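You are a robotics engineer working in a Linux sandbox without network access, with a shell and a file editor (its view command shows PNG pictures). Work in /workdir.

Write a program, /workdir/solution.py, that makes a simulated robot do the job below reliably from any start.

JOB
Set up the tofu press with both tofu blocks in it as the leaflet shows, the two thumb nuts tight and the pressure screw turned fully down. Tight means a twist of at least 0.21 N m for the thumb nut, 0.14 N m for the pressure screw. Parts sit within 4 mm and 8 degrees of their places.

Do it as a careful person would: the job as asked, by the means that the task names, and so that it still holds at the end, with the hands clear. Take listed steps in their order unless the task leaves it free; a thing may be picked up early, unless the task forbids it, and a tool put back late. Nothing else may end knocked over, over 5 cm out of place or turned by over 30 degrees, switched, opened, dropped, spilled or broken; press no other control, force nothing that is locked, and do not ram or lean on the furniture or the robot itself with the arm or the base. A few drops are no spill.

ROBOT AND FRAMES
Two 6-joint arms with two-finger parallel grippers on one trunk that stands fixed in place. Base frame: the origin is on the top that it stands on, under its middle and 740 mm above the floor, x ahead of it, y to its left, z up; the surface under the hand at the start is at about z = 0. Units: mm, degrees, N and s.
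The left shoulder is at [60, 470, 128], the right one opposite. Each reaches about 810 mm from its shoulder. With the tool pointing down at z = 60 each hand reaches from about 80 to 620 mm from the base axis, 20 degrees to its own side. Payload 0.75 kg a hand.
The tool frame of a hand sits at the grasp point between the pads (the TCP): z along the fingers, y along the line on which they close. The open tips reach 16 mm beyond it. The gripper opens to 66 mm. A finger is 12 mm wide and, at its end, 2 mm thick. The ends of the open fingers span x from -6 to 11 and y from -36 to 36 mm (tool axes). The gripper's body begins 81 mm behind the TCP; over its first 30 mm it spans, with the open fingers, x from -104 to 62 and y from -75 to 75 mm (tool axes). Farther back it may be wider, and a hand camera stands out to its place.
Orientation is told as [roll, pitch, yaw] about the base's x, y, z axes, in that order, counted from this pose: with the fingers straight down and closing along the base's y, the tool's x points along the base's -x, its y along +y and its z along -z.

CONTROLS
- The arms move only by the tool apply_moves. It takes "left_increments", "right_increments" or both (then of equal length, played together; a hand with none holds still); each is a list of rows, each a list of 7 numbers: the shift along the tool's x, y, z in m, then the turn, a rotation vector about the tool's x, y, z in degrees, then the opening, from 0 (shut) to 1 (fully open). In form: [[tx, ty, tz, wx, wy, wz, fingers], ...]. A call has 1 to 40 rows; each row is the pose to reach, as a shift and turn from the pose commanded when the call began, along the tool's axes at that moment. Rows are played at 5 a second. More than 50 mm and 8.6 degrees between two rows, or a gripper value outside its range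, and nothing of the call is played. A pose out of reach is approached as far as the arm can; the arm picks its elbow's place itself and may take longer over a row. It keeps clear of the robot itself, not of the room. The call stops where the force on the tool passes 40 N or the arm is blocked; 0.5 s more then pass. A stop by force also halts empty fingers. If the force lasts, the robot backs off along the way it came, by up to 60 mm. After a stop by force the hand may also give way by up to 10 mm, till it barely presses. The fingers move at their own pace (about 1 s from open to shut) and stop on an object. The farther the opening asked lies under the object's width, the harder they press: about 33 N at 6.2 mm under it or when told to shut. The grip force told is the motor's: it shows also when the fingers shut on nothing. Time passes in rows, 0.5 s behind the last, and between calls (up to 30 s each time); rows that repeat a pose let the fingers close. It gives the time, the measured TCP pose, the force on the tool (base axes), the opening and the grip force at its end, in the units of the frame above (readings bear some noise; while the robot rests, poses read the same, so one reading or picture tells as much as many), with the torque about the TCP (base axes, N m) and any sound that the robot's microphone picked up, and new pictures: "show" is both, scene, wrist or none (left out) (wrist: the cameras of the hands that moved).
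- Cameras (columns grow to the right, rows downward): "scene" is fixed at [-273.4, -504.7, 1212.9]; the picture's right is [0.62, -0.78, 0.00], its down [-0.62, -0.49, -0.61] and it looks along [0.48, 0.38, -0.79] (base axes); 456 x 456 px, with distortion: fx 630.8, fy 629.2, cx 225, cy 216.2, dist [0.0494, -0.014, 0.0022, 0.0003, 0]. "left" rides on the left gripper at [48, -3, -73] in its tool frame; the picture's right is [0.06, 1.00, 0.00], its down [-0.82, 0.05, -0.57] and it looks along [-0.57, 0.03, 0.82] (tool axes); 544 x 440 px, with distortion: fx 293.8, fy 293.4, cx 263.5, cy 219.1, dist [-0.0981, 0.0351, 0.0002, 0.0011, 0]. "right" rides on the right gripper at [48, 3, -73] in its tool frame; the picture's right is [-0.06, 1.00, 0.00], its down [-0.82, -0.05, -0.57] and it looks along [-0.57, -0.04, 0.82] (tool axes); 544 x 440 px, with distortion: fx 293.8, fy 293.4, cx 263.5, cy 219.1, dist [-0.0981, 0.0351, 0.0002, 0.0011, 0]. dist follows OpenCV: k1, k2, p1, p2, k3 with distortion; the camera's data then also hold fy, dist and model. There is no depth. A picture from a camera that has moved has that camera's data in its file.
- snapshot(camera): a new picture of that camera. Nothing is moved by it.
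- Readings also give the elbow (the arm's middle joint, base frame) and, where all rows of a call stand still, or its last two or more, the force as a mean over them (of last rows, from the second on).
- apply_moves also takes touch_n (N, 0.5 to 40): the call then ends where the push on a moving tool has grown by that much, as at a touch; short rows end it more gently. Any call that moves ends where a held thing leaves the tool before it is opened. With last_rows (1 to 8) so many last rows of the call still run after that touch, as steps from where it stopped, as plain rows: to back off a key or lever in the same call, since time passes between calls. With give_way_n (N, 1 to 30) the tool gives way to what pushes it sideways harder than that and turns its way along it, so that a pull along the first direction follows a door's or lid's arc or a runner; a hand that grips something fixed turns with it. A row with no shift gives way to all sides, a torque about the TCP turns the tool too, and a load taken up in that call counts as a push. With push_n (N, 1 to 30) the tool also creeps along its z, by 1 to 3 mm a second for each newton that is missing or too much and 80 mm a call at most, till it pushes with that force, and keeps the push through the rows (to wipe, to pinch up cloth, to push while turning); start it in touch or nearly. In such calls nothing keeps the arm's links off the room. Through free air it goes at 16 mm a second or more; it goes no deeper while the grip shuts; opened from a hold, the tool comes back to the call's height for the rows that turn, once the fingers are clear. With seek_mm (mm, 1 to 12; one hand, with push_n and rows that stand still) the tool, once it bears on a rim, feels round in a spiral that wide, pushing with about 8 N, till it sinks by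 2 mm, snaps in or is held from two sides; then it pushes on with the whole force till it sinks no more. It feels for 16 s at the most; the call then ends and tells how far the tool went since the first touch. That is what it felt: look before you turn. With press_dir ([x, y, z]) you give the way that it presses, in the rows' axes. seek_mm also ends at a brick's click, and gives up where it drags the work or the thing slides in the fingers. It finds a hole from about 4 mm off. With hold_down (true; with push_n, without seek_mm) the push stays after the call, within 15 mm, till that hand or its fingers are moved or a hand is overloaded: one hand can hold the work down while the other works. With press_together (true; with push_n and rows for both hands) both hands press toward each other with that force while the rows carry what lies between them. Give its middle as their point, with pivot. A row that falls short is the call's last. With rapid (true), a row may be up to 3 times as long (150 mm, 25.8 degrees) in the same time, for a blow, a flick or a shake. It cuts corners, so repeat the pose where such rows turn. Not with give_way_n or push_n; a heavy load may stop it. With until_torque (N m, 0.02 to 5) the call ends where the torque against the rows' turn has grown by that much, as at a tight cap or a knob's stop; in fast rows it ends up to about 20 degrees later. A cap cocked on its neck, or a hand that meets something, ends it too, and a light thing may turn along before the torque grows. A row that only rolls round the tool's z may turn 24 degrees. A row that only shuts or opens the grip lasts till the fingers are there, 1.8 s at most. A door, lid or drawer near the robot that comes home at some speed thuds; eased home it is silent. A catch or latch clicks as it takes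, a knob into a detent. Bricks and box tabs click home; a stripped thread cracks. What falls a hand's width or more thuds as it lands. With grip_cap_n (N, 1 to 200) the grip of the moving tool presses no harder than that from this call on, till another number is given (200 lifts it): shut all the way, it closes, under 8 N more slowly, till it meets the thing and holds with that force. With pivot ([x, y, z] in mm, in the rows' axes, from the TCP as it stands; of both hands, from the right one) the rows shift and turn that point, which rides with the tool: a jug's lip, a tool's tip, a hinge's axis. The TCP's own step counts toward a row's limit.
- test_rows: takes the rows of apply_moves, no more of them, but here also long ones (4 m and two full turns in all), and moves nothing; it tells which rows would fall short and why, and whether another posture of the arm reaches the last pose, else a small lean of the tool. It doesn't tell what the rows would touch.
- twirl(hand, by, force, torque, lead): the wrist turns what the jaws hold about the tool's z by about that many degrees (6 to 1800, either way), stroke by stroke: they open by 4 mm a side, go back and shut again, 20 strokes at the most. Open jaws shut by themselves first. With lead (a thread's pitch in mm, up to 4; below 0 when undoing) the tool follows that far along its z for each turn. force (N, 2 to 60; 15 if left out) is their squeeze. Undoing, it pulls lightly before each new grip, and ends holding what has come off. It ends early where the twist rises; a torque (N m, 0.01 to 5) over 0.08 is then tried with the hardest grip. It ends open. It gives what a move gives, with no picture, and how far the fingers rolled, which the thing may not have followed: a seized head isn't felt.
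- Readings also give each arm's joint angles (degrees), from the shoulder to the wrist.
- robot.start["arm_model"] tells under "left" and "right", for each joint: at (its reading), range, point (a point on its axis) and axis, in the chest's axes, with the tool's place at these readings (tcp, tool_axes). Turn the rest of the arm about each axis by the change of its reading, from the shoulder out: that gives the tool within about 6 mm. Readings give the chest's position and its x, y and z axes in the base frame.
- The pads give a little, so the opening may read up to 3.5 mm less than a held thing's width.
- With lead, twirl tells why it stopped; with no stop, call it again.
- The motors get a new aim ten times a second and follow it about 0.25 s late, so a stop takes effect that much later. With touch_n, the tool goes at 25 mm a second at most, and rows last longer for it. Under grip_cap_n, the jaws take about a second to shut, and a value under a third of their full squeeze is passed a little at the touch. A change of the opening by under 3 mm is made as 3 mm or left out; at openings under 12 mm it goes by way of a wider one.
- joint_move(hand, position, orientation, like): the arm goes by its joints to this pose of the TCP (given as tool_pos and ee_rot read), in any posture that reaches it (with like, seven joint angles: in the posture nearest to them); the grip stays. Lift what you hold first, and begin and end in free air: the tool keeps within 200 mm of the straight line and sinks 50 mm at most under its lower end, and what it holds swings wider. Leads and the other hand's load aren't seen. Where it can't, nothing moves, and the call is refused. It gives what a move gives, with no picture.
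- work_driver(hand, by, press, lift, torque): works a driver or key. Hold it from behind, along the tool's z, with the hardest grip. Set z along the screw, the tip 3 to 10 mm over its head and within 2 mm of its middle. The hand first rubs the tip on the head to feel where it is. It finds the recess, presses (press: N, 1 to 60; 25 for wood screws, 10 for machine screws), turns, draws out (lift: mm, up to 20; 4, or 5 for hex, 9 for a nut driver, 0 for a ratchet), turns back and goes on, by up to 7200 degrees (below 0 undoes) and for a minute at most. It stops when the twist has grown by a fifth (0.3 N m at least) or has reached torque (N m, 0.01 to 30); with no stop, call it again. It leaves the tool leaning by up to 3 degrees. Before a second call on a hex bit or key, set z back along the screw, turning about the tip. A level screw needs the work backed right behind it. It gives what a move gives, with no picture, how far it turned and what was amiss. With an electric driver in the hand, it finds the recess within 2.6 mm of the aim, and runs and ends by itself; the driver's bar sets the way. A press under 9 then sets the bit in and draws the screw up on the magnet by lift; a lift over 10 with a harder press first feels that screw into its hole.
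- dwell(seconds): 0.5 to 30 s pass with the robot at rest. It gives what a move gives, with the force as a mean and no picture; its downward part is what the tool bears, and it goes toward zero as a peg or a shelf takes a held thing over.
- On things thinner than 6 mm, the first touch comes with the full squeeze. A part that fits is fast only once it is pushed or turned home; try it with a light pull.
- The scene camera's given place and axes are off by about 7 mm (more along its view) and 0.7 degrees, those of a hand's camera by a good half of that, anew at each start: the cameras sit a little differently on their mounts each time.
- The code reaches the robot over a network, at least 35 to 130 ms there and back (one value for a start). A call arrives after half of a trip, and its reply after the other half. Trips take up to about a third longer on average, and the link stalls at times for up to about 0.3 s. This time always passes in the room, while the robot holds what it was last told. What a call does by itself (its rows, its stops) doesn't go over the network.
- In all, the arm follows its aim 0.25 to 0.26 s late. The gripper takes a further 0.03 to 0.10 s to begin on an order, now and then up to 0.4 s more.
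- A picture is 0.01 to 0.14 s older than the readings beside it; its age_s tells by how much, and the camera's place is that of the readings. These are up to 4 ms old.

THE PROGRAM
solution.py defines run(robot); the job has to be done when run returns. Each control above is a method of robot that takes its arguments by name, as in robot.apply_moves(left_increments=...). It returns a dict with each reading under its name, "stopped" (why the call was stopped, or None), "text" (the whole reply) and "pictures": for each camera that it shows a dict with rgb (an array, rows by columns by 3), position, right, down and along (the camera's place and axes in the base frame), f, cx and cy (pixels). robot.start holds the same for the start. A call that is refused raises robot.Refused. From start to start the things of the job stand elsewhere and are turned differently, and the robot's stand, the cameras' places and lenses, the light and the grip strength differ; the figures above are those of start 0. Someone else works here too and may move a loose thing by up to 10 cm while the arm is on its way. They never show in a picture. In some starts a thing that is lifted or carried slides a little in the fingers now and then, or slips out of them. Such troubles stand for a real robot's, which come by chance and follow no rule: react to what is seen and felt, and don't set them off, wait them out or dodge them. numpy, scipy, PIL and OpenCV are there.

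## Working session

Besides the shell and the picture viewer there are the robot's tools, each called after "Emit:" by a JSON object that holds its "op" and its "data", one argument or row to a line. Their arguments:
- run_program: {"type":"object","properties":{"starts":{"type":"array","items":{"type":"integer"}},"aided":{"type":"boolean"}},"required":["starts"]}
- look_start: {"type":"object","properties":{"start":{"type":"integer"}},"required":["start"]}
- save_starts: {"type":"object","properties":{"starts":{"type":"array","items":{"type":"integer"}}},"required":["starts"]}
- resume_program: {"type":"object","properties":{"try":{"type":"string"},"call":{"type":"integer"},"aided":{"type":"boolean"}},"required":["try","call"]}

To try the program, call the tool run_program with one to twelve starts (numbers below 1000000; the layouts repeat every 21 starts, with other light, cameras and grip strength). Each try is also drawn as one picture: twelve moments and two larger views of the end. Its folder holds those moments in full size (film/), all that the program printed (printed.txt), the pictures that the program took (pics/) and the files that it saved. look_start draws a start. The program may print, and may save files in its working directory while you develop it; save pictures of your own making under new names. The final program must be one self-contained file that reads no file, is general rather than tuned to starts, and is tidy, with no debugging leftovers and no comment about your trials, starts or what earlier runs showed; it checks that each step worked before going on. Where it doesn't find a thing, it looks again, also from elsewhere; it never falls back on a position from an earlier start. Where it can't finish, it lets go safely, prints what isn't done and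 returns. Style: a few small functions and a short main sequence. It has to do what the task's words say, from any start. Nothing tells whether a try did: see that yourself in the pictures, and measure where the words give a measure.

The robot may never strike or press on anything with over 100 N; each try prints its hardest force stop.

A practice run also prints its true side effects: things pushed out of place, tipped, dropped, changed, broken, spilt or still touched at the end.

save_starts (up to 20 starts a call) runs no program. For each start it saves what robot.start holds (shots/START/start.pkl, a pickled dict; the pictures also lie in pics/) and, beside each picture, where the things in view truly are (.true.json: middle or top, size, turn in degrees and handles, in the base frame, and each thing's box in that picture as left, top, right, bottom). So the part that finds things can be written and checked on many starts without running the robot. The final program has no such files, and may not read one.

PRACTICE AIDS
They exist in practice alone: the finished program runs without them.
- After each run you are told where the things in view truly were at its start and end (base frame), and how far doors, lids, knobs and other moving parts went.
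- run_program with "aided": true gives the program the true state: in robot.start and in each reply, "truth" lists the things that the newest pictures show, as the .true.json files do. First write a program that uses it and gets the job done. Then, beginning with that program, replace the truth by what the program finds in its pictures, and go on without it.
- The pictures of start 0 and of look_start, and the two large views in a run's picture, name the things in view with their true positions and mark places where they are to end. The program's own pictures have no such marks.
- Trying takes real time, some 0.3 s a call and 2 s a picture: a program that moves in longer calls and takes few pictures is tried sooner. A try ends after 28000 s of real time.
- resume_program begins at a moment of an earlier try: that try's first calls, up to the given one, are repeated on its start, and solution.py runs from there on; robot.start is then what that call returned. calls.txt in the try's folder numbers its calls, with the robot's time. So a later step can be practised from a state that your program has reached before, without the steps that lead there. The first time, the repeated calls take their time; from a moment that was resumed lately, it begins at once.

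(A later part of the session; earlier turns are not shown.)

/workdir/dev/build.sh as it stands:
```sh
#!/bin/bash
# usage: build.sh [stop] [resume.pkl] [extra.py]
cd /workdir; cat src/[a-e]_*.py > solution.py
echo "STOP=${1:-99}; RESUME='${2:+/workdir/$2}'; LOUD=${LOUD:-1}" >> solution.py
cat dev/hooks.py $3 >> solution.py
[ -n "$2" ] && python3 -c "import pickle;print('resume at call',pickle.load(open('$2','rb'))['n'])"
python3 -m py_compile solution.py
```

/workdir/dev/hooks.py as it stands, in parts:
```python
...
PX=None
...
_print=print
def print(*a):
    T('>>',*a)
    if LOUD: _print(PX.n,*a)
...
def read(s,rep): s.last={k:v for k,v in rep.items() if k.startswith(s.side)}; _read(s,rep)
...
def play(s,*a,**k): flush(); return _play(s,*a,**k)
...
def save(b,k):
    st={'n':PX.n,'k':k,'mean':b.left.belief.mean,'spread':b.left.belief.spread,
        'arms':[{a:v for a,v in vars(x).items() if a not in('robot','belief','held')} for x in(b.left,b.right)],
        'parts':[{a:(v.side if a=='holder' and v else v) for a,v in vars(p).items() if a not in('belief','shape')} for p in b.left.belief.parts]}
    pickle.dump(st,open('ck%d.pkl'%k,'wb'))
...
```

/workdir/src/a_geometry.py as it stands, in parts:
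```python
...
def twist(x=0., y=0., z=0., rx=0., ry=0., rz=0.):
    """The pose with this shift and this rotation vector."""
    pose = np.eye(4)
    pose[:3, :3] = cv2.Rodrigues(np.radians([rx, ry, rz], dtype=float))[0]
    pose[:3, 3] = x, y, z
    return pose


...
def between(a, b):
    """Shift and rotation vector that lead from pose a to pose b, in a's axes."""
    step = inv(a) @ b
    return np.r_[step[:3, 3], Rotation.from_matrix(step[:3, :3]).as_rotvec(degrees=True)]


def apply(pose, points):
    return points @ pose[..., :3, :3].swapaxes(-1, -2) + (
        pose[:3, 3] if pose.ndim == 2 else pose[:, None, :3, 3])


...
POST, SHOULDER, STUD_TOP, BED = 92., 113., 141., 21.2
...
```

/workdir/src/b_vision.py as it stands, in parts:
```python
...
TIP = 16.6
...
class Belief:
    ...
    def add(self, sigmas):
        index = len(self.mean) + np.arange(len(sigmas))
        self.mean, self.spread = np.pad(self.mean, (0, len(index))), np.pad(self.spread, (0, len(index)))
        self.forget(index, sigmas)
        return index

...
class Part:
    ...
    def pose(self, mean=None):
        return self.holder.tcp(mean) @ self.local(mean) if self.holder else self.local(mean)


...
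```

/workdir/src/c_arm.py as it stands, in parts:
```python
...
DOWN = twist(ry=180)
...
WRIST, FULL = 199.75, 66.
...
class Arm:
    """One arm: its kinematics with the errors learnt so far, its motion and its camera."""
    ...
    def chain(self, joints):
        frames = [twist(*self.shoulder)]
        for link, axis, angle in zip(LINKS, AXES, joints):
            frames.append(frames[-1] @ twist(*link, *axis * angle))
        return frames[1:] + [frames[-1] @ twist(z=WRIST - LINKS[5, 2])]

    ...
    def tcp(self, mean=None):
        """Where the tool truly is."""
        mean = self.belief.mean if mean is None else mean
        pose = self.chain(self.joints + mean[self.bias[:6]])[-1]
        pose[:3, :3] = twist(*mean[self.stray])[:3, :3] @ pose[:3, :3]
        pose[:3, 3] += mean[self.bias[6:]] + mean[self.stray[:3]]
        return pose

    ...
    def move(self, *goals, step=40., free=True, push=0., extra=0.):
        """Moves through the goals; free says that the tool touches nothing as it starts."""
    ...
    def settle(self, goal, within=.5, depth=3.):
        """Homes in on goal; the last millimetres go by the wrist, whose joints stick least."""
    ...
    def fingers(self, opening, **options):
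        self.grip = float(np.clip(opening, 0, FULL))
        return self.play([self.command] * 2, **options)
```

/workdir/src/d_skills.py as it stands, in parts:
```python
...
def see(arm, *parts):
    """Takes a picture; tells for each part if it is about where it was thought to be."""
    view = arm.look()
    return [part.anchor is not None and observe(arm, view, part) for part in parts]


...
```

View /workdir/dev/m1.png

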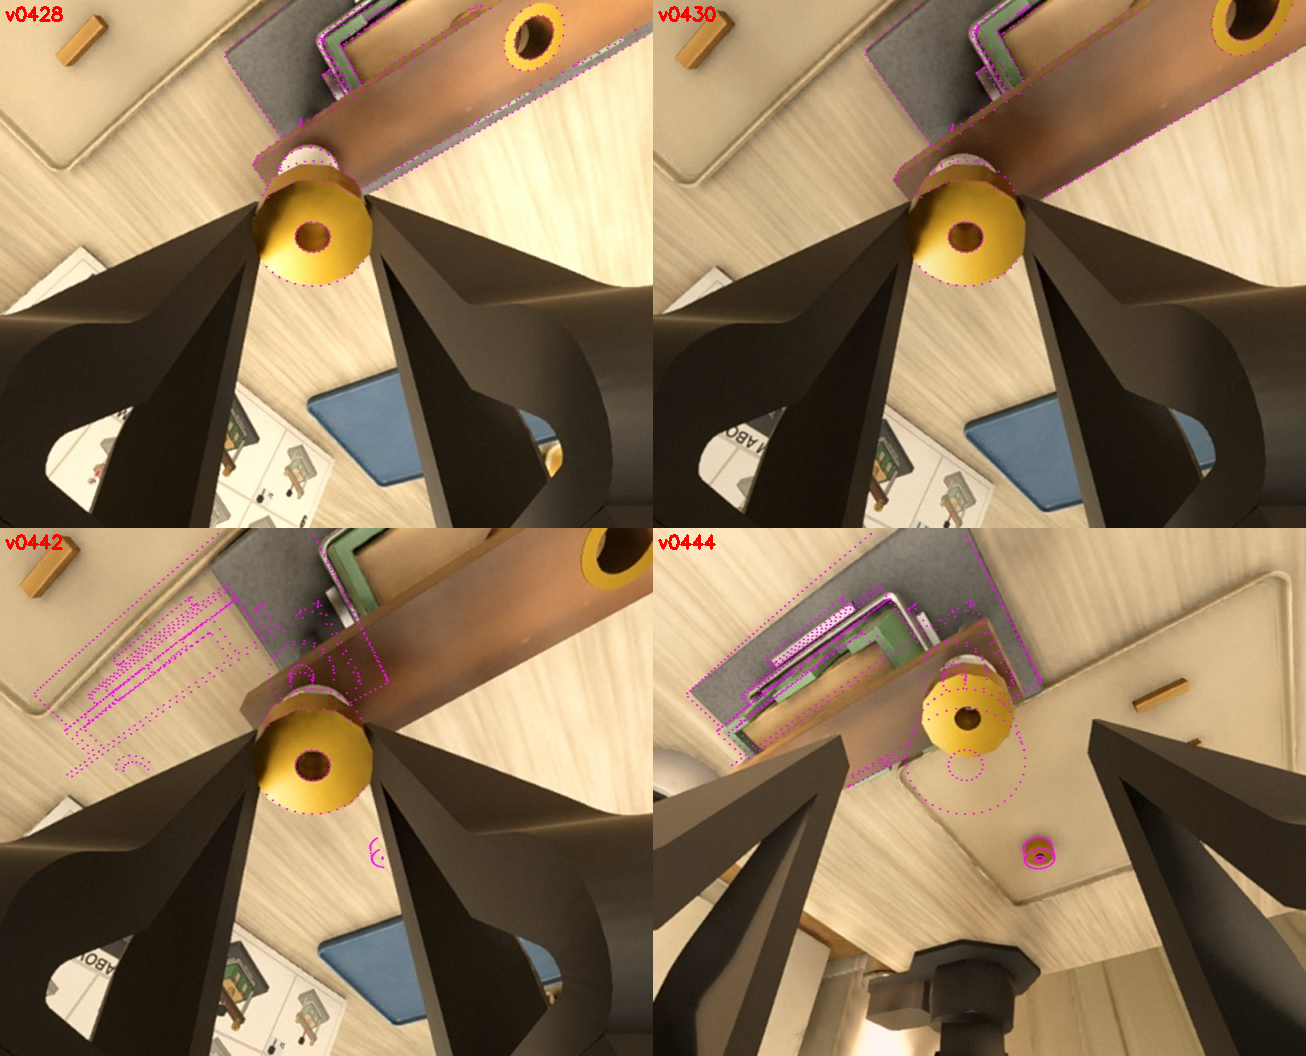

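```bash
cd /workdir && cat > dev/e5.py <<'EOF'
def zt(name):
    return [t for t in PX.truth if name in t['name']][0]
def zs(name):
    t=zt(name); return t['centre'],t['yaw'],t['tilt']
def roll(arm,by,step=24,**o):
    n=int(np.ceil(abs(by)/step)); c=arm.command.copy()
    rows=[c+[0,0,0,0,0,by*k/n] for k in range(1,n+1)]
    return arm.play(rows,**o)
def rows(self, commands):
    origin = self.chain(self.command)[-1]
    steps = [between(origin, self.chain(row)[-1]) / [1000, 1000, 1000, 1, 1, 1] for row in commands]
    for s,row in zip(steps,commands):
        if abs(row-self.command)[:5].max()<1e-6: s[:]=0; s[5]=row[5]-self.command[5]
    return {self.side + '_increments': [[*map(float, step), self.grip / FULL] for step in steps]}
Arm.rows=rows
def after(b):
    arm=b.right; part=b.nuts[0]
    axis=b.base.pose()@twist(POST,0,STUD_TOP)
    arm.move(twist(z=-8)@arm.tcp(),step=3)
    print('on',apply(inv(axis),part.pose()[:3,3]),apply(inv(axis),arm.tcp()[:3,3]))
    see(arm); print(zt('nut'))
    for k in range(9):
        r=roll(arm,160-arm.joints[5],until_torque=.15)
        print('roll',arm.joints[5].round(0),r['stopped'],r['right_moment'],apply(inv(axis),arm.tcp()[:3,3]),r['t'])
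        arm.fingers(38); 
        see(arm); print(zs('nut'),zs('base'))
        if r['stopped']: break
        roll(arm,-160-arm.joints[5])
        g=arm.tcp(); g[:3,3]=axis[:3,3]+[0,0,TIP-3]
        arm.move(g)
        arm.fingers(0,grip_cap_n=200); arm.fingers(0)
    save(b,21)
EOF
LOUD=1 dev/build.sh 10 runs/020_start1/ck20.pkl dev/e5.py
```

```text
resume at call 440
```

Emit:
{"op": "resume_program", "data": {
  "try": "020_start1",
  "call": 440,
  "aided": true
}}

```text
start 1: the program ran to its end; ended at 693 s after 54 calls; force stops 0; side effects: none; picture: runs/021_start1/film.png
truly, at the start (base frame, mm): tofu press base middle [340.0, 75.0, 71.0], turned -12.0 degrees; drip pan middle [263.0, 399.0, 14.0], turned -94.0 degrees; tofu mold middle [366.0, 416.0, 35.0], turned -94.0 degrees; tofu block middle [355.0, 303.0, 24.0], turned 139.0 degrees; tofu block middle [458.0, 341.0, 24.0], turned -94.0 degrees; pressing plate middle [250.0, -147.0, 19.0], turned -78.0 degrees; cross bar middle [326.0, -201.0, 12.0], turned -89.0 degrees; nylon washer middle [423.0, -129.0, 15.0], turned -89.0 degrees; nylon washer middle [424.0, -189.0, 15.0], turned -89.0 degrees; thumb nut middle [377.0, -181.0, 12.0], turned 116.0 degrees; thumb nut middle [275.0, -237.0, 12.0], turned 100.0 degrees; pressure screw middle [386.0, -313.0, 24.0], turned -99.0 degrees; beige prep tray middle [359.0, -200.0, 15.0], turned -89.0 degrees; blue prep tray middle [358.0, 383.0, 6.0], turned -94.0 degrees; tofu press leaflet middle [643.0, 184.0, 133.0], turned -88.0 degrees
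truly, at the end (base frame, mm): tofu press base middle [234.0, -8.0, 71.0], turned 0.0 degrees; drip pan middle [235.0, -8.0, 32.0], turned 0.0 degrees; tofu mold middle [238.0, -9.0, 57.0], turned 0.0 degrees; tofu block middle [264.0, -9.0, 54.0], turned 179.0 degrees; tofu block middle [211.0, -9.0, 54.0], turned 0.0 degrees; pressing plate middle [239.0, -8.0, 89.0], turned 0.0 degrees; cross bar middle [235.0, -7.0, 120.0], turned -180.0 degrees; nylon washer middle [326.0, -8.0, 130.0], turned -53.0 degrees; nylon washer middle [143.0, -8.0, 130.0], turned -31.0 degrees; thumb nut middle [326.0, -8.0, 140.0], turned 111.0 degrees; thumb nut middle [275.0, -237.0, 12.0], turned 100.0 degrees; pressure screw middle [388.0, -313.0, 24.0], turned -9.0 degrees; beige prep tray middle [359.0, -200.0, 15.0], turned -89.0 degrees; blue prep tray middle [358.0, 383.0, 6.0], turned -94.0 degrees; napkin middle [322.0, 614.0, 17.0], its own corners [[263.0, 677.0, 1.0], [244.0, 537.0, 1.0], [401.0, 548.0, 1.0], [384.0, 694.0, 1.0]], 25% lying open; tofu press leaflet middle [643.0, 184.0, 133.0], turned -88.0 degrees
440 == end
441 on [ 0.8  0.3 -2.2] [ 1.7  1.6 21.8]
442 {'name': 'thumb nut', 'centre': [325.0, -6.0, 147.0], 'size': [30.0, 30.0, 16.0], 'yaw': 128.0, 'tilt': 0, 'foot_top_z': [139.0, 155.0]}
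443 roll 160.0 None [-0.23, 0.14, 0.11] [ 0.4 -0.7 22. ] 610.8
445 ([325.0, -4.0, 147.0], -34.0, 0) ([233.0, -5.0, 71.0], 1.0, 0)
450 roll 159.0 None [0.22, 0.17, 0.05] [ 0.1 -1.6  5.9] 622.3
452 ([325.0, -5.0, 146.0], 12.0, 0) ([233.0, -6.0, 71.0], 1.0, 0)
457 roll 159.0 None [-0.05, 0.23, 0.09] [ 0.8 -0.4 14.2] 633.6
459 ([325.0, -5.0, 145.0], 57.0, 0) ([233.0, -6.0, 71.0], 1.0, 0)
464 roll 159.0 None [-0.03, 0.16, 0.09] [ 1.4 -6.4 14.3] 645.2
466 ([326.0, -8.0, 144.0], 101.0, 0) ([234.0, -8.0, 71.0], 0.0, 0)
471 roll 159.0 None [-0.03, 0.09, 0.04] [ 2.2  0.1 12.1] 657.4
473 ([326.0, -8.0, 142.0], 149.0, 0) ([234.0, -8.0, 71.0], 0.0, 0)
478 roll 160.0 None [0.19, 0.04, 0.08] [ 2.2 -2.8 15.3] 669.0
480 ([326.0, -8.0, 142.0], -34.0, 0) ([234.0, -8.0, 71.0], 0.0, 0)
485 roll 159.0 None [-0.13, 0.09, 0.08] [ 2.4 -1.5 14.7] 680.3
487 ([326.0, -8.0, 141.0], 11.0, 0) ([234.0, -8.0, 71.0], 0.0, 0)
492 roll 149.0 stopped in row 14 (right hand): the torque grew by the amount asked; the commanded pose is now the measured one [0.04, -0.2, -0.4] [ 2.4 -0.3 12.9] 691.9
494 ([326.0, -8.0, 140.0], 111.0, 0) ([234.0, -8.0, 71.0], 0.0, 0)
```

```bash
cd /workdir && grep -v '>>' runs/021_start1/trace.txt | cut -c1-250; sed -n '441,470p' runs/021_start1/calls.txt | tr '\n' ' '
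```

```text
441 apply r [323.9   1.4 160.6] F [ 7.1 12.5  5.4] M 0.06 op 26.9 33.3 
443 apply r [322.6  -0.9 160.7] F [4.4 6.3 5.8] M 0.11 op 27.0 32.8 {'until_torque': 0.15}
444 apply r [323.9   1.2 159.8] F [ 1.9  2.2 -0.3] M 0.06 op 38.0 0.0 
446 apply r [325.1   1.8 164.6] F [3.3 7.4 3.1] M -0.04 op 38.0 0.0 
447 apply r [321.6   1.2 147.1] F [ 7.1 12.5  2.6] M -0.03 op 38.0 0.0 
448 apply r [321.3  -0.3 147.6] F [-1.4 -4.1 -0.4] M -0.05 op 25.1 32.8 {'grip_cap_n': 200}
449 apply r [321.3  -0.3 147.6] F [-2.  -3.1 -0.8] M -0.08 op 25.1 33.1 
450 apply r [322.3  -2.  144.7] F [2.2 1.6 0.3] M 0.05 op 24.6 33.1 {'until_torque': 0.15}
451 apply r [319.8  -0.  145. ] F [5.  7.8 1.4] M 0.0 op 37.6 0.0 
453 apply r [320.1   1.  147.3] F [ 6.  11.   1.7] M -0.02 op 37.6 0.0 
454 apply r [323.2  -1.4 153.8] F [ -6.5 -10.4  -3.7] M -0.05 op 37.6 0.1 
455 apply r [322.8  -0.6 153.7] F [-3.7 -3.5 -0.9] M -0.04 op 26.9 32.8 {'grip_cap_n': 200}
456 apply r [322.8  -0.6 153.7] F [-2.8 -4.3  0.4] M -0.05 op 26.9 32.3 
457 apply r [323.   -0.7 153. ] F [3.3 5.  4.3] M 0.09 op 26.9 32.7 {'until_torque': 0.15}
458 apply r [323.5  -0.8 152.8] F [-2.4 -4.3 -1.9] M 0.0 op 38.0 0.1 
460 apply r [324.   -0.2 150.2] F [2.9 7.3 1.6] M -0.06 op 38.0 0.0 
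461 apply r [319.4  -0.5 152.7] F [ 6.3 12.3  2.1] M 0.04 op 38.0 0.0 
462 apply r [320.2  -2.4 152.6] F [ 1.1 -0.6 -0.2] M 0.04 op 27.0 33.3 {'grip_cap_n': 200}
463 apply r [320.2  -2.4 152.6] F [-0.1 -0.5  0.3] M 0.04 op 27.0 33.3 
464 apply r [323.7  -6.8 153.1] F [4.7 2.4 0.2] M 0.09 op 26.9 33.0 {'until_torque': 0.15}
465 apply r [319.7  -3.1 153.3] F [ 0.8 -1.6 -3. ] M 0.09 op 38.0 0.1 
467 apply r [320.8  -3.3 157.2] F [-0.8 -1.9 -1.2] M -0.03 op 38.0 0.0 
468 apply r [323.    2.  152.3] F [ -5.8 -11.5  -3.3] M -0.06 op 38.0 0.1 
469 apply r [326.7  -0.7 152.3] F [-3.8 -9.5 -0.9] M -0.06 op 27.6 33.3 {'grip_cap_n': 200}
470 apply r [326.8  -0.7 152.2] F [-2.7 -8.1 -0.5] M -0.07 op 27.6 33.5 
471 apply r [324.5  -0.2 151. ] F [-3.1 -9.2  0.2] M 0.04 op 26.9 32.9 {'until_torque': 0.15}
472 apply r [322.9   1.8 152. ] F [ -6.3 -11.7  -3.5] M 0.06 op 38.0 0.0 
474 apply r [322.3   1.6 148.5] F [0.3 1.2 1.9] M -0.1 op 38.1 0.2 
475 apply r [321.4  -0.7 153. ] F [ 5.8 11.6  3.3] M -0.04 op 38.0 0.0 
476 apply r [324.5  -3.  153.8] F [ 6.8 11.8  2. ] M -0.07 op 27.0 33.0 {'grip_cap_n': 200}
477 apply r [324.5  -3.  153.8] F [ 7.1 11.2  1.6] M -0.06 op 27.0 32.7 
478 apply r [324.5  -3.1 154.1] F [-2.1 -4.3 -1.6] M 0.08 op 26.9 33.2 {'until_torque': 0.15}
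479 apply r [324.2  -3.9 155.5] F [0.8 0.7 0. ] M 0.02 op 38.0 0.1 
481 apply r [324.5  -2.  155. ] F [4.8 5.8 1.2] M -0.04 op 38.0 0.1 
482 apply r [320.9   0.4 153.5] F [5.2 9.1 2. ] M 0.05 op 38.0 0.4 
483 apply r [325.   -2.3 153.5] F [5. 7. 1.] M 0.04 op 26.9 33.0 {'grip_cap_n': 200}
484 apply r [325.   -2.3 153.5] F [5.6 5.9 0.6] M 0.08 op 26.9 33.2 
485 apply r [324.7  -1.8 153.6] F [6.6 7.9 4.8] M 0.08 op 27.0 32.5 {'until_torque': 0.15}
486 apply r [320.5   0.5 153.9] F [1.8 2.6 0.2] M 0.08 op 38.0 0.1 
488 apply r [319.6  -0.8 151.1] F [4.5 6.  1.2] M -0.09 op 38.2 1.1 
489 apply r [322.    0.1 153.7] F [ -7.8 -10.9  -3.4] M -0.06 op 38.0 0.1 
490 apply r [325.7  -2.1 153.5] F [ -5.4 -12.7  -0.6] M -0.04 op 27.2 33.0 {'grip_cap_n': 200}
491 apply r [325.7  -2.1 153.5] F [ -6.  -11.1   0.1] M -0.07 op 27.2 32.7 
492 apply r [324.7  -0.6 151.7] F [-1.4 -2.8  0.2] M -0.4 op 27.0 33.2 {'until_torque': 0.15} stopped in row 14 (right hand): the torque grew by the amount asked; the commanded pose is now the measured one
493 apply r [324.2  -0.5 151.4] F [4.3 6.9 1.3] M -0.03 op 38.0 0.0 
441 608.4 s apply_moves 442 608.5 s snapshot 443 610.8 s apply_moves 444 611.9 s apply_moves 445 612.0 s snapshot 446 615.5 s apply_moves 447 616.5 s apply_moves 448 617.9 s apply_moves 449 618.9 s apply_moves 450 622.3 s apply_moves 451 623.5 s apply_moves 452 623.6 s snapshot 453 627.0 s apply_moves 454 628.0 s apply_moves 455 629.2 s apply_moves 456 630.2 s apply_moves 457 633.6 s apply_moves 458 634.8 s apply_moves 459 634.9 s snapshot 460 638.4 s apply_moves 461 639.4 s apply_moves 462 640.6 s apply_moves 463 641.6 s apply_moves 464 645.2 s apply_moves 465 646.4 s apply_moves 466 646.4 s snapshot 467 650.0 s apply_moves 468 651.0 s apply_moves 469 652.2 s apply_moves 470 653.2 s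 apply_moves 
```

```bash
cd /workdir && python3 - <<'EOF'
s=open('dev/e5.py').read()
s=s[:s.index('def after')]
open('dev/e5lib.py','w').write(s)
s+='''def after(b):
    arm=b.right; part=b.nuts[0]; np.set_printoptions(precision=2)
    axis=b.base.pose()@twist(POST,0,STUD_TOP)
    for k in range(3):
        roll(arm,-100); print(arm.joints, arm.tcp()[:3,3])
    for k in range(4):
        roll(arm,60,8); print(arm.joints, arm.tcp()[:3,3])
    roll(arm,-90); print(arm.joints, arm.tcp()[:3,3])
    g=arm.tcp(); g[:3,3]=axis[:3,3]+[0,0,TIP-3]
    arm.settle(g,1)
    arm.fingers(0,grip_cap_n=200); arm.fingers(0)
    for k in range(14):
        r=roll(arm,4 if k<10 else 15)
        see(arm)
        print('roll',arm.joints[5].round(1),arm.command[5].round(1),r['right_moment'][2],zs('nut'),zs('base')[1],[l for l in r['text'].split('\\n') if 'sound' in l or 'heard' in l])
    arm.fingers(40)
'''
open('dev/e6.py','w').write(s)
EOF
LOUD=1 dev/build.sh 10 runs/021_start1/ck21.pkl dev/e6.py
```

```text
resume at call 494
```

Emit:
{"op": "resume_program", "data": {
  "try": "021_start1",
  "call": 494,
  "aided": true
}}

```text
start 1: the program ran to its end; ended at 727 s after 40 calls; force stops 0; side effects: none; picture: runs/022_start1/film.png
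truly, at the start (base frame, mm): tofu press base middle [340.0, 75.0, 71.0], turned -12.0 degrees; drip pan middle [263.0, 399.0, 14.0], turned -94.0 degrees; tofu mold middle [366.0, 416.0, 35.0], turned -94.0 degrees; tofu block middle [355.0, 303.0, 24.0], turned 139.0 degrees; tofu block middle [458.0, 341.0, 24.0], turned -94.0 degrees; pressing plate middle [250.0, -147.0, 19.0], turned -78.0 degrees; cross bar middle [326.0, -201.0, 12.0], turned -89.0 degrees; nylon washer middle [423.0, -129.0, 15.0], turned -89.0 degrees; nylon washer middle [424.0, -189.0, 15.0], turned -89.0 degrees; thumb nut middle [377.0, -181.0, 12.0], turned 116.0 degrees; thumb nut middle [275.0, -237.0, 12.0], turned 100.0 degrees; pressure screw middle [386.0, -313.0, 24.0], turned -99.0 degrees; beige prep tray middle [359.0, -200.0, 15.0], turned -89.0 degrees; blue prep tray middle [358.0, 383.0, 6.0], turned -94.0 degrees; tofu press leaflet middle [643.0, 184.0, 133.0], turned -88.0 degrees
truly, at the end (base frame, mm): tofu press base middle [235.0, -7.0, 71.0], turned 0.0 degrees; drip pan middle [235.0, -7.0, 32.0], turned 0.0 degrees; tofu mold middle [238.0, -9.0, 57.0], turned 0.0 degrees; tofu block middle [264.0, -9.0, 54.0], turned 180.0 degrees; tofu block middle [211.0, -8.0, 54.0], turned 0.0 degrees; pressing plate middle [239.0, -8.0, 89.0], turned 0.0 degrees; cross bar middle [235.0, -7.0, 120.0], turned -180.0 degrees; nylon washer middle [326.0, -8.0, 130.0], turned -53.0 degrees; nylon washer middle [143.0, -8.0, 130.0], turned -31.0 degrees; thumb nut middle [327.0, -7.0, 140.0], turned 102.0 degrees; thumb nut middle [275.0, -237.0, 12.0], turned 100.0 degrees; pressure screw middle [388.0, -313.0, 24.0], turned -9.0 degrees; beige prep tray middle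 [359.0, -200.0, 15.0], turned -89.0 degrees; blue prep tray middle [358.0, 383.0, 6.0], turned -94.0 degrees; napkin middle [322.0, 614.0, 17.0], its own corners [[263.0, 677.0, 1.0], [244.0, 537.0, 1.0], [401.0, 548.0, 1.0], [384.0, 694.0, 1.0]], 25% lying open; tofu press leaflet middle [643.0, 184.0, 133.0], turned -88.0 degrees
494 == end
495 [ 60.17  43.27  38.71   1.3  100.64  48.26] [327.56  -9.79 150.84]
496 [ 60.15  43.1   38.02   1.14 100.8  -51.75] [328.84  -9.12 155.89]
497 [  60.16   43.31   37.55    1.23  100.99 -151.82] [328.84  -8.33 156.27]
498 [ 60.14  43.25  38.16   1.2  100.96 -92.89] [328.34  -9.81 153.82]
499 [ 60.15  43.23  37.92   1.13 101.   -32.63] [328.64  -9.42 155.21]
500 [ 60.19  43.17  38.12   1.06 100.76  27.17] [328.65  -9.11 154.7 ]
501 [ 60.18  43.26  38.12   1.22 100.48  87.17] [328.76  -8.02 153.78]
502 [ 60.13  43.28  37.89   1.35 101.17  -1.71] [327.94  -9.61 154.91]
507 roll 2.0 2.7 0.12 ([326.0, -8.0, 140.0], 111.0, 0) 0.0 []
509 roll 5.9 6.7 0.09 ([326.0, -8.0, 140.0], 111.0, 0) 0.0 []
511 roll 10.0 10.7 -0.04 ([326.0, -8.0, 140.0], 111.0, 0) 0.0 []
513 roll 13.5 14.7 0.28 ([326.0, -8.0, 140.0], 111.0, 0) 0.0 []
515 roll 17.0 18.7 0.6 ([326.0, -8.0, 140.0], 110.0, 0) 0.0 []
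517 roll 20.9 22.7 0.72 ([326.0, -8.0, 140.0], 107.0, 0) 0.0 []
519 roll 24.5 26.7 0.79 ([326.0, -8.0, 140.0], 104.0, 0) 0.0 []
521 roll 28.9 30.7 0.66 ([326.0, -8.0, 140.0], 103.0, 0) 0.0 []
523 roll 33.1 34.7 0.59 ([326.0, -8.0, 140.0], 103.0, 0) 0.0 []
525 roll 37.0 38.7 0.5 ([326.0, -8.0, 140.0], 103.0, 0) 0.0 []
527 roll 52.3 53.7 0.27 ([326.0, -8.0, 140.0], 103.0, 0) 0.0 []
529 roll 67.7 68.7 0.28 ([326.0, -8.0, 140.0], 103.0, 0) 0.0 []
531 roll 82.1 83.7 0.56 ([326.0, -8.0, 140.0], 102.0, 0) 0.0 []
533 roll 97.4 98.7 0.21 ([326.0, -6.0, 141.0], 102.0, 1) 0.0 []
```

```bash
cd /workdir && cat dev/e5lib.py > dev/e7.py && cat >> dev/e7.py <<'EOF'
def raw(arm,rows):
    r=arm.robot.apply_moves(right_increments=[[x/1000,y/1000,z/1000,a,b,c,1.] for x,y,z,a,b,c in rows]); arm.read(r); return arm.joints.copy()
def after(b):
    arm=b.right; np.set_printoptions(precision=2,suppress=True)
    arm.move(twist(300,-150,260)@DOWN); arm.move(twist(300,-150,230)@DOWN)
    q0=arm.joints.copy()
    def show(n,rows):
        q=raw(arm,rows); _print(n,q-q0,(arm.chain(q)[-1]-arm.chain(q0)[-1])[:3,3])
    Z=[0]*6
    for k in range(2): show('still',[Z])
    for k in range(4): show('kick',[[0,0,0,0,0,1.5],Z])
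    for k in range(3): show('kick5',[[0,0,0,0,0,-5],Z])
    for k in range(4): show('roll',[[0,0,0,0,0,s*(-1)**k] for s in (24,48,72)])
    for k in range(2): show('kick',[[0,0,0,0,0,1.5],Z])
    q0=arm.joints.copy()
    sw=lambda a:[a*WRIST*np.pi/180,0,0,0,a,0]
    for k in range(5): show('sw',[sw(.15)])
    q0=arm.joints.copy()
    for k in range(8): show('swkick',[np.add(sw(.15 if k<4 else -.15),[0,0,0,0,0,1.5]),sw(.15 if k<4 else -.15)])
EOF
LOUD=0 dev/build.sh 0 "" dev/e7.py
```

```text
(no output)
```

Emit:
{"op": "run_program", "data": {
  "starts": [1],
  "aided": true
}}

```text
start 1: the program ran to its end; ended at 30 s after 30 calls; force stops 0; side effects: none; picture: runs/023_start1/film.png
truly, at the start (base frame, mm): tofu press base middle [340.0, 75.0, 71.0], turned -12.0 degrees; drip pan middle [263.0, 399.0, 14.0], turned -94.0 degrees; tofu mold middle [366.0, 416.0, 35.0], turned -94.0 degrees; tofu block middle [355.0, 303.0, 24.0], turned 139.0 degrees; tofu block middle [458.0, 341.0, 24.0], turned -94.0 degrees; pressing plate middle [250.0, -147.0, 19.0], turned -78.0 degrees; cross bar middle [326.0, -201.0, 12.0], turned -89.0 degrees; nylon washer middle [423.0, -129.0, 15.0], turned -89.0 degrees; nylon washer middle [424.0, -189.0, 15.0], turned -89.0 degrees; thumb nut middle [377.0, -181.0, 12.0], turned 116.0 degrees; thumb nut middle [275.0, -237.0, 12.0], turned 100.0 degrees; pressure screw middle [386.0, -313.0, 24.0], turned -99.0 degrees; beige prep tray middle [359.0, -200.0, 15.0], turned -89.0 degrees; blue prep tray middle [358.0, 383.0, 6.0], turned -94.0 degrees; tofu press leaflet middle [643.0, 184.0, 133.0], turned -88.0 degrees
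truly, at the end (base frame, mm): tofu press base middle [340.0, 75.0, 71.0], turned -12.0 degrees; drip pan middle [263.0, 399.0, 14.0], turned -94.0 degrees; tofu mold middle [366.0, 416.0, 35.0], turned -94.0 degrees; tofu block middle [355.0, 303.0, 24.0], turned 139.0 degrees; tofu block middle [458.0, 341.0, 24.0], turned -94.0 degrees; pressing plate middle [250.0, -147.0, 19.0], turned -78.0 degrees; cross bar middle [326.0, -201.0, 12.0], turned -89.0 degrees; nylon washer middle [423.0, -129.0, 15.0], turned -89.0 degrees; nylon washer middle [424.0, -189.0, 15.0], turned -89.0 degrees; thumb nut middle [377.0, -181.0, 12.0], turned 116.0 degrees; thumb nut middle [275.0, -237.0, 12.0], turned 100.0 degrees; pressure screw middle [386.0, -313.0, 24.0], turned -99.0 degrees; beige prep tray middle [359.0, -200.0, 15.0], turned -89.0 degrees; blue prep tray middle [358.0, 383.0, 6.0], turned -94.0 degrees; tofu press leaflet middle [643.0, 184.0, 133.0], turned -88.0 degrees
still [ 0.01 -0.01  0.02 -0.   -0.    0.01] [-0.1  0.   0. ]
still [ 0.01 -0.04  0.05 -0.   -0.01  0.01] [-0.2 -0.1 -0. ]
kick [ 0.08 -0.14  0.39  0.02 -0.12  0.49] [-1.2 -0.5 -1.1]
kick [ 0.12 -0.23  0.5  -0.   -0.27  0.82] [-1.3 -0.4 -1. ]
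kick [ 0.12 -0.32  0.65 -0.   -0.33  0.52] [-1.6 -0.7 -1.2]
kick [ 0.13 -0.34  0.67 -0.   -0.32  0.43] [-1.7 -0.8 -1.1]
kick5 [ 0.12 -0.39  0.71  0.   -0.32 -0.08] [-1.8 -1.  -1. ]
kick5 [ 0.08 -0.37  0.69  0.08 -0.26 -0.01] [-1.9 -1.1 -1. ]
kick5 [ 0.11 -0.42  0.75  0.02 -0.19  0.11] [-2.2 -1.5 -1. ]
roll [ 0.14 -0.42  0.75  0.08 -0.11 71.35] [-2.7 -1.5 -1. ]
roll [ 0.17 -0.43  0.74 -0.06 -0.23  0.97] [-2.2 -1.3 -0.9]
roll [ 0.15 -0.45  0.76  0.02 -0.16 71.55] [-2.5 -1.5 -0.8]
roll [ 0.15 -0.5   0.8   0.1  -0.1   0.75] [-3.  -1.7 -0.7]
kick [ 0.16 -0.49  0.75  0.14 -0.28  0.47] [-2.7 -0.9 -0.5]
kick [ 0.2  -0.49  0.75  0.08 -0.2   0.7 ] [-2.9 -1.1 -0.5]
sw [-0.02 -0.04  0.03  0.06 -0.07 -0.02] [0.  0.1 0.1]
sw [-0.02 -0.04  0.03  0.06 -0.07 -0.02] [0.  0.1 0.1]
sw [-0.02  0.03 -0.1   0.38  0.22 -0.2 ] [-1.2  0.4  0.3]
sw [-0.01  0.02 -0.1   0.38  0.24 -0.19] [-1.3  0.4  0.4]
sw [ 0.    0.04 -0.1   0.38  0.22 -0.18] [-1.3  0.5  0.3]
swkick [ 0.01 -0.1   0.2   0.35  0.28  0.03] [-2.1 -0.7 -0.3]
swkick [-0.   -0.08  0.15  0.37  0.45  0.01] [-2.3 -1.  -0.2]
swkick [ 0.01 -0.12  0.13  0.69  0.74  0.05] [-3.9 -1.1  0.2]
swkick [ 0.02 -0.1   0.09  0.69  0.76  0.26] [-3.9 -1.   0.3]
swkick [ 0.02 -0.1   0.06  0.69  0.78  0.06] [-3.9 -1.   0.4]
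swkick [ 0.05 -0.08  0.06  0.38  0.18 -0.03] [-1.9  0.2  0.3]
swkick [ 0.02 -0.15  0.19  0.42 -0.1  -0.06] [-1.6  0.5  0.1]
swkick [ 0.05 -0.15  0.19  0.24  0.14 -0.04] [-1.8 -0.4  0.1]
```

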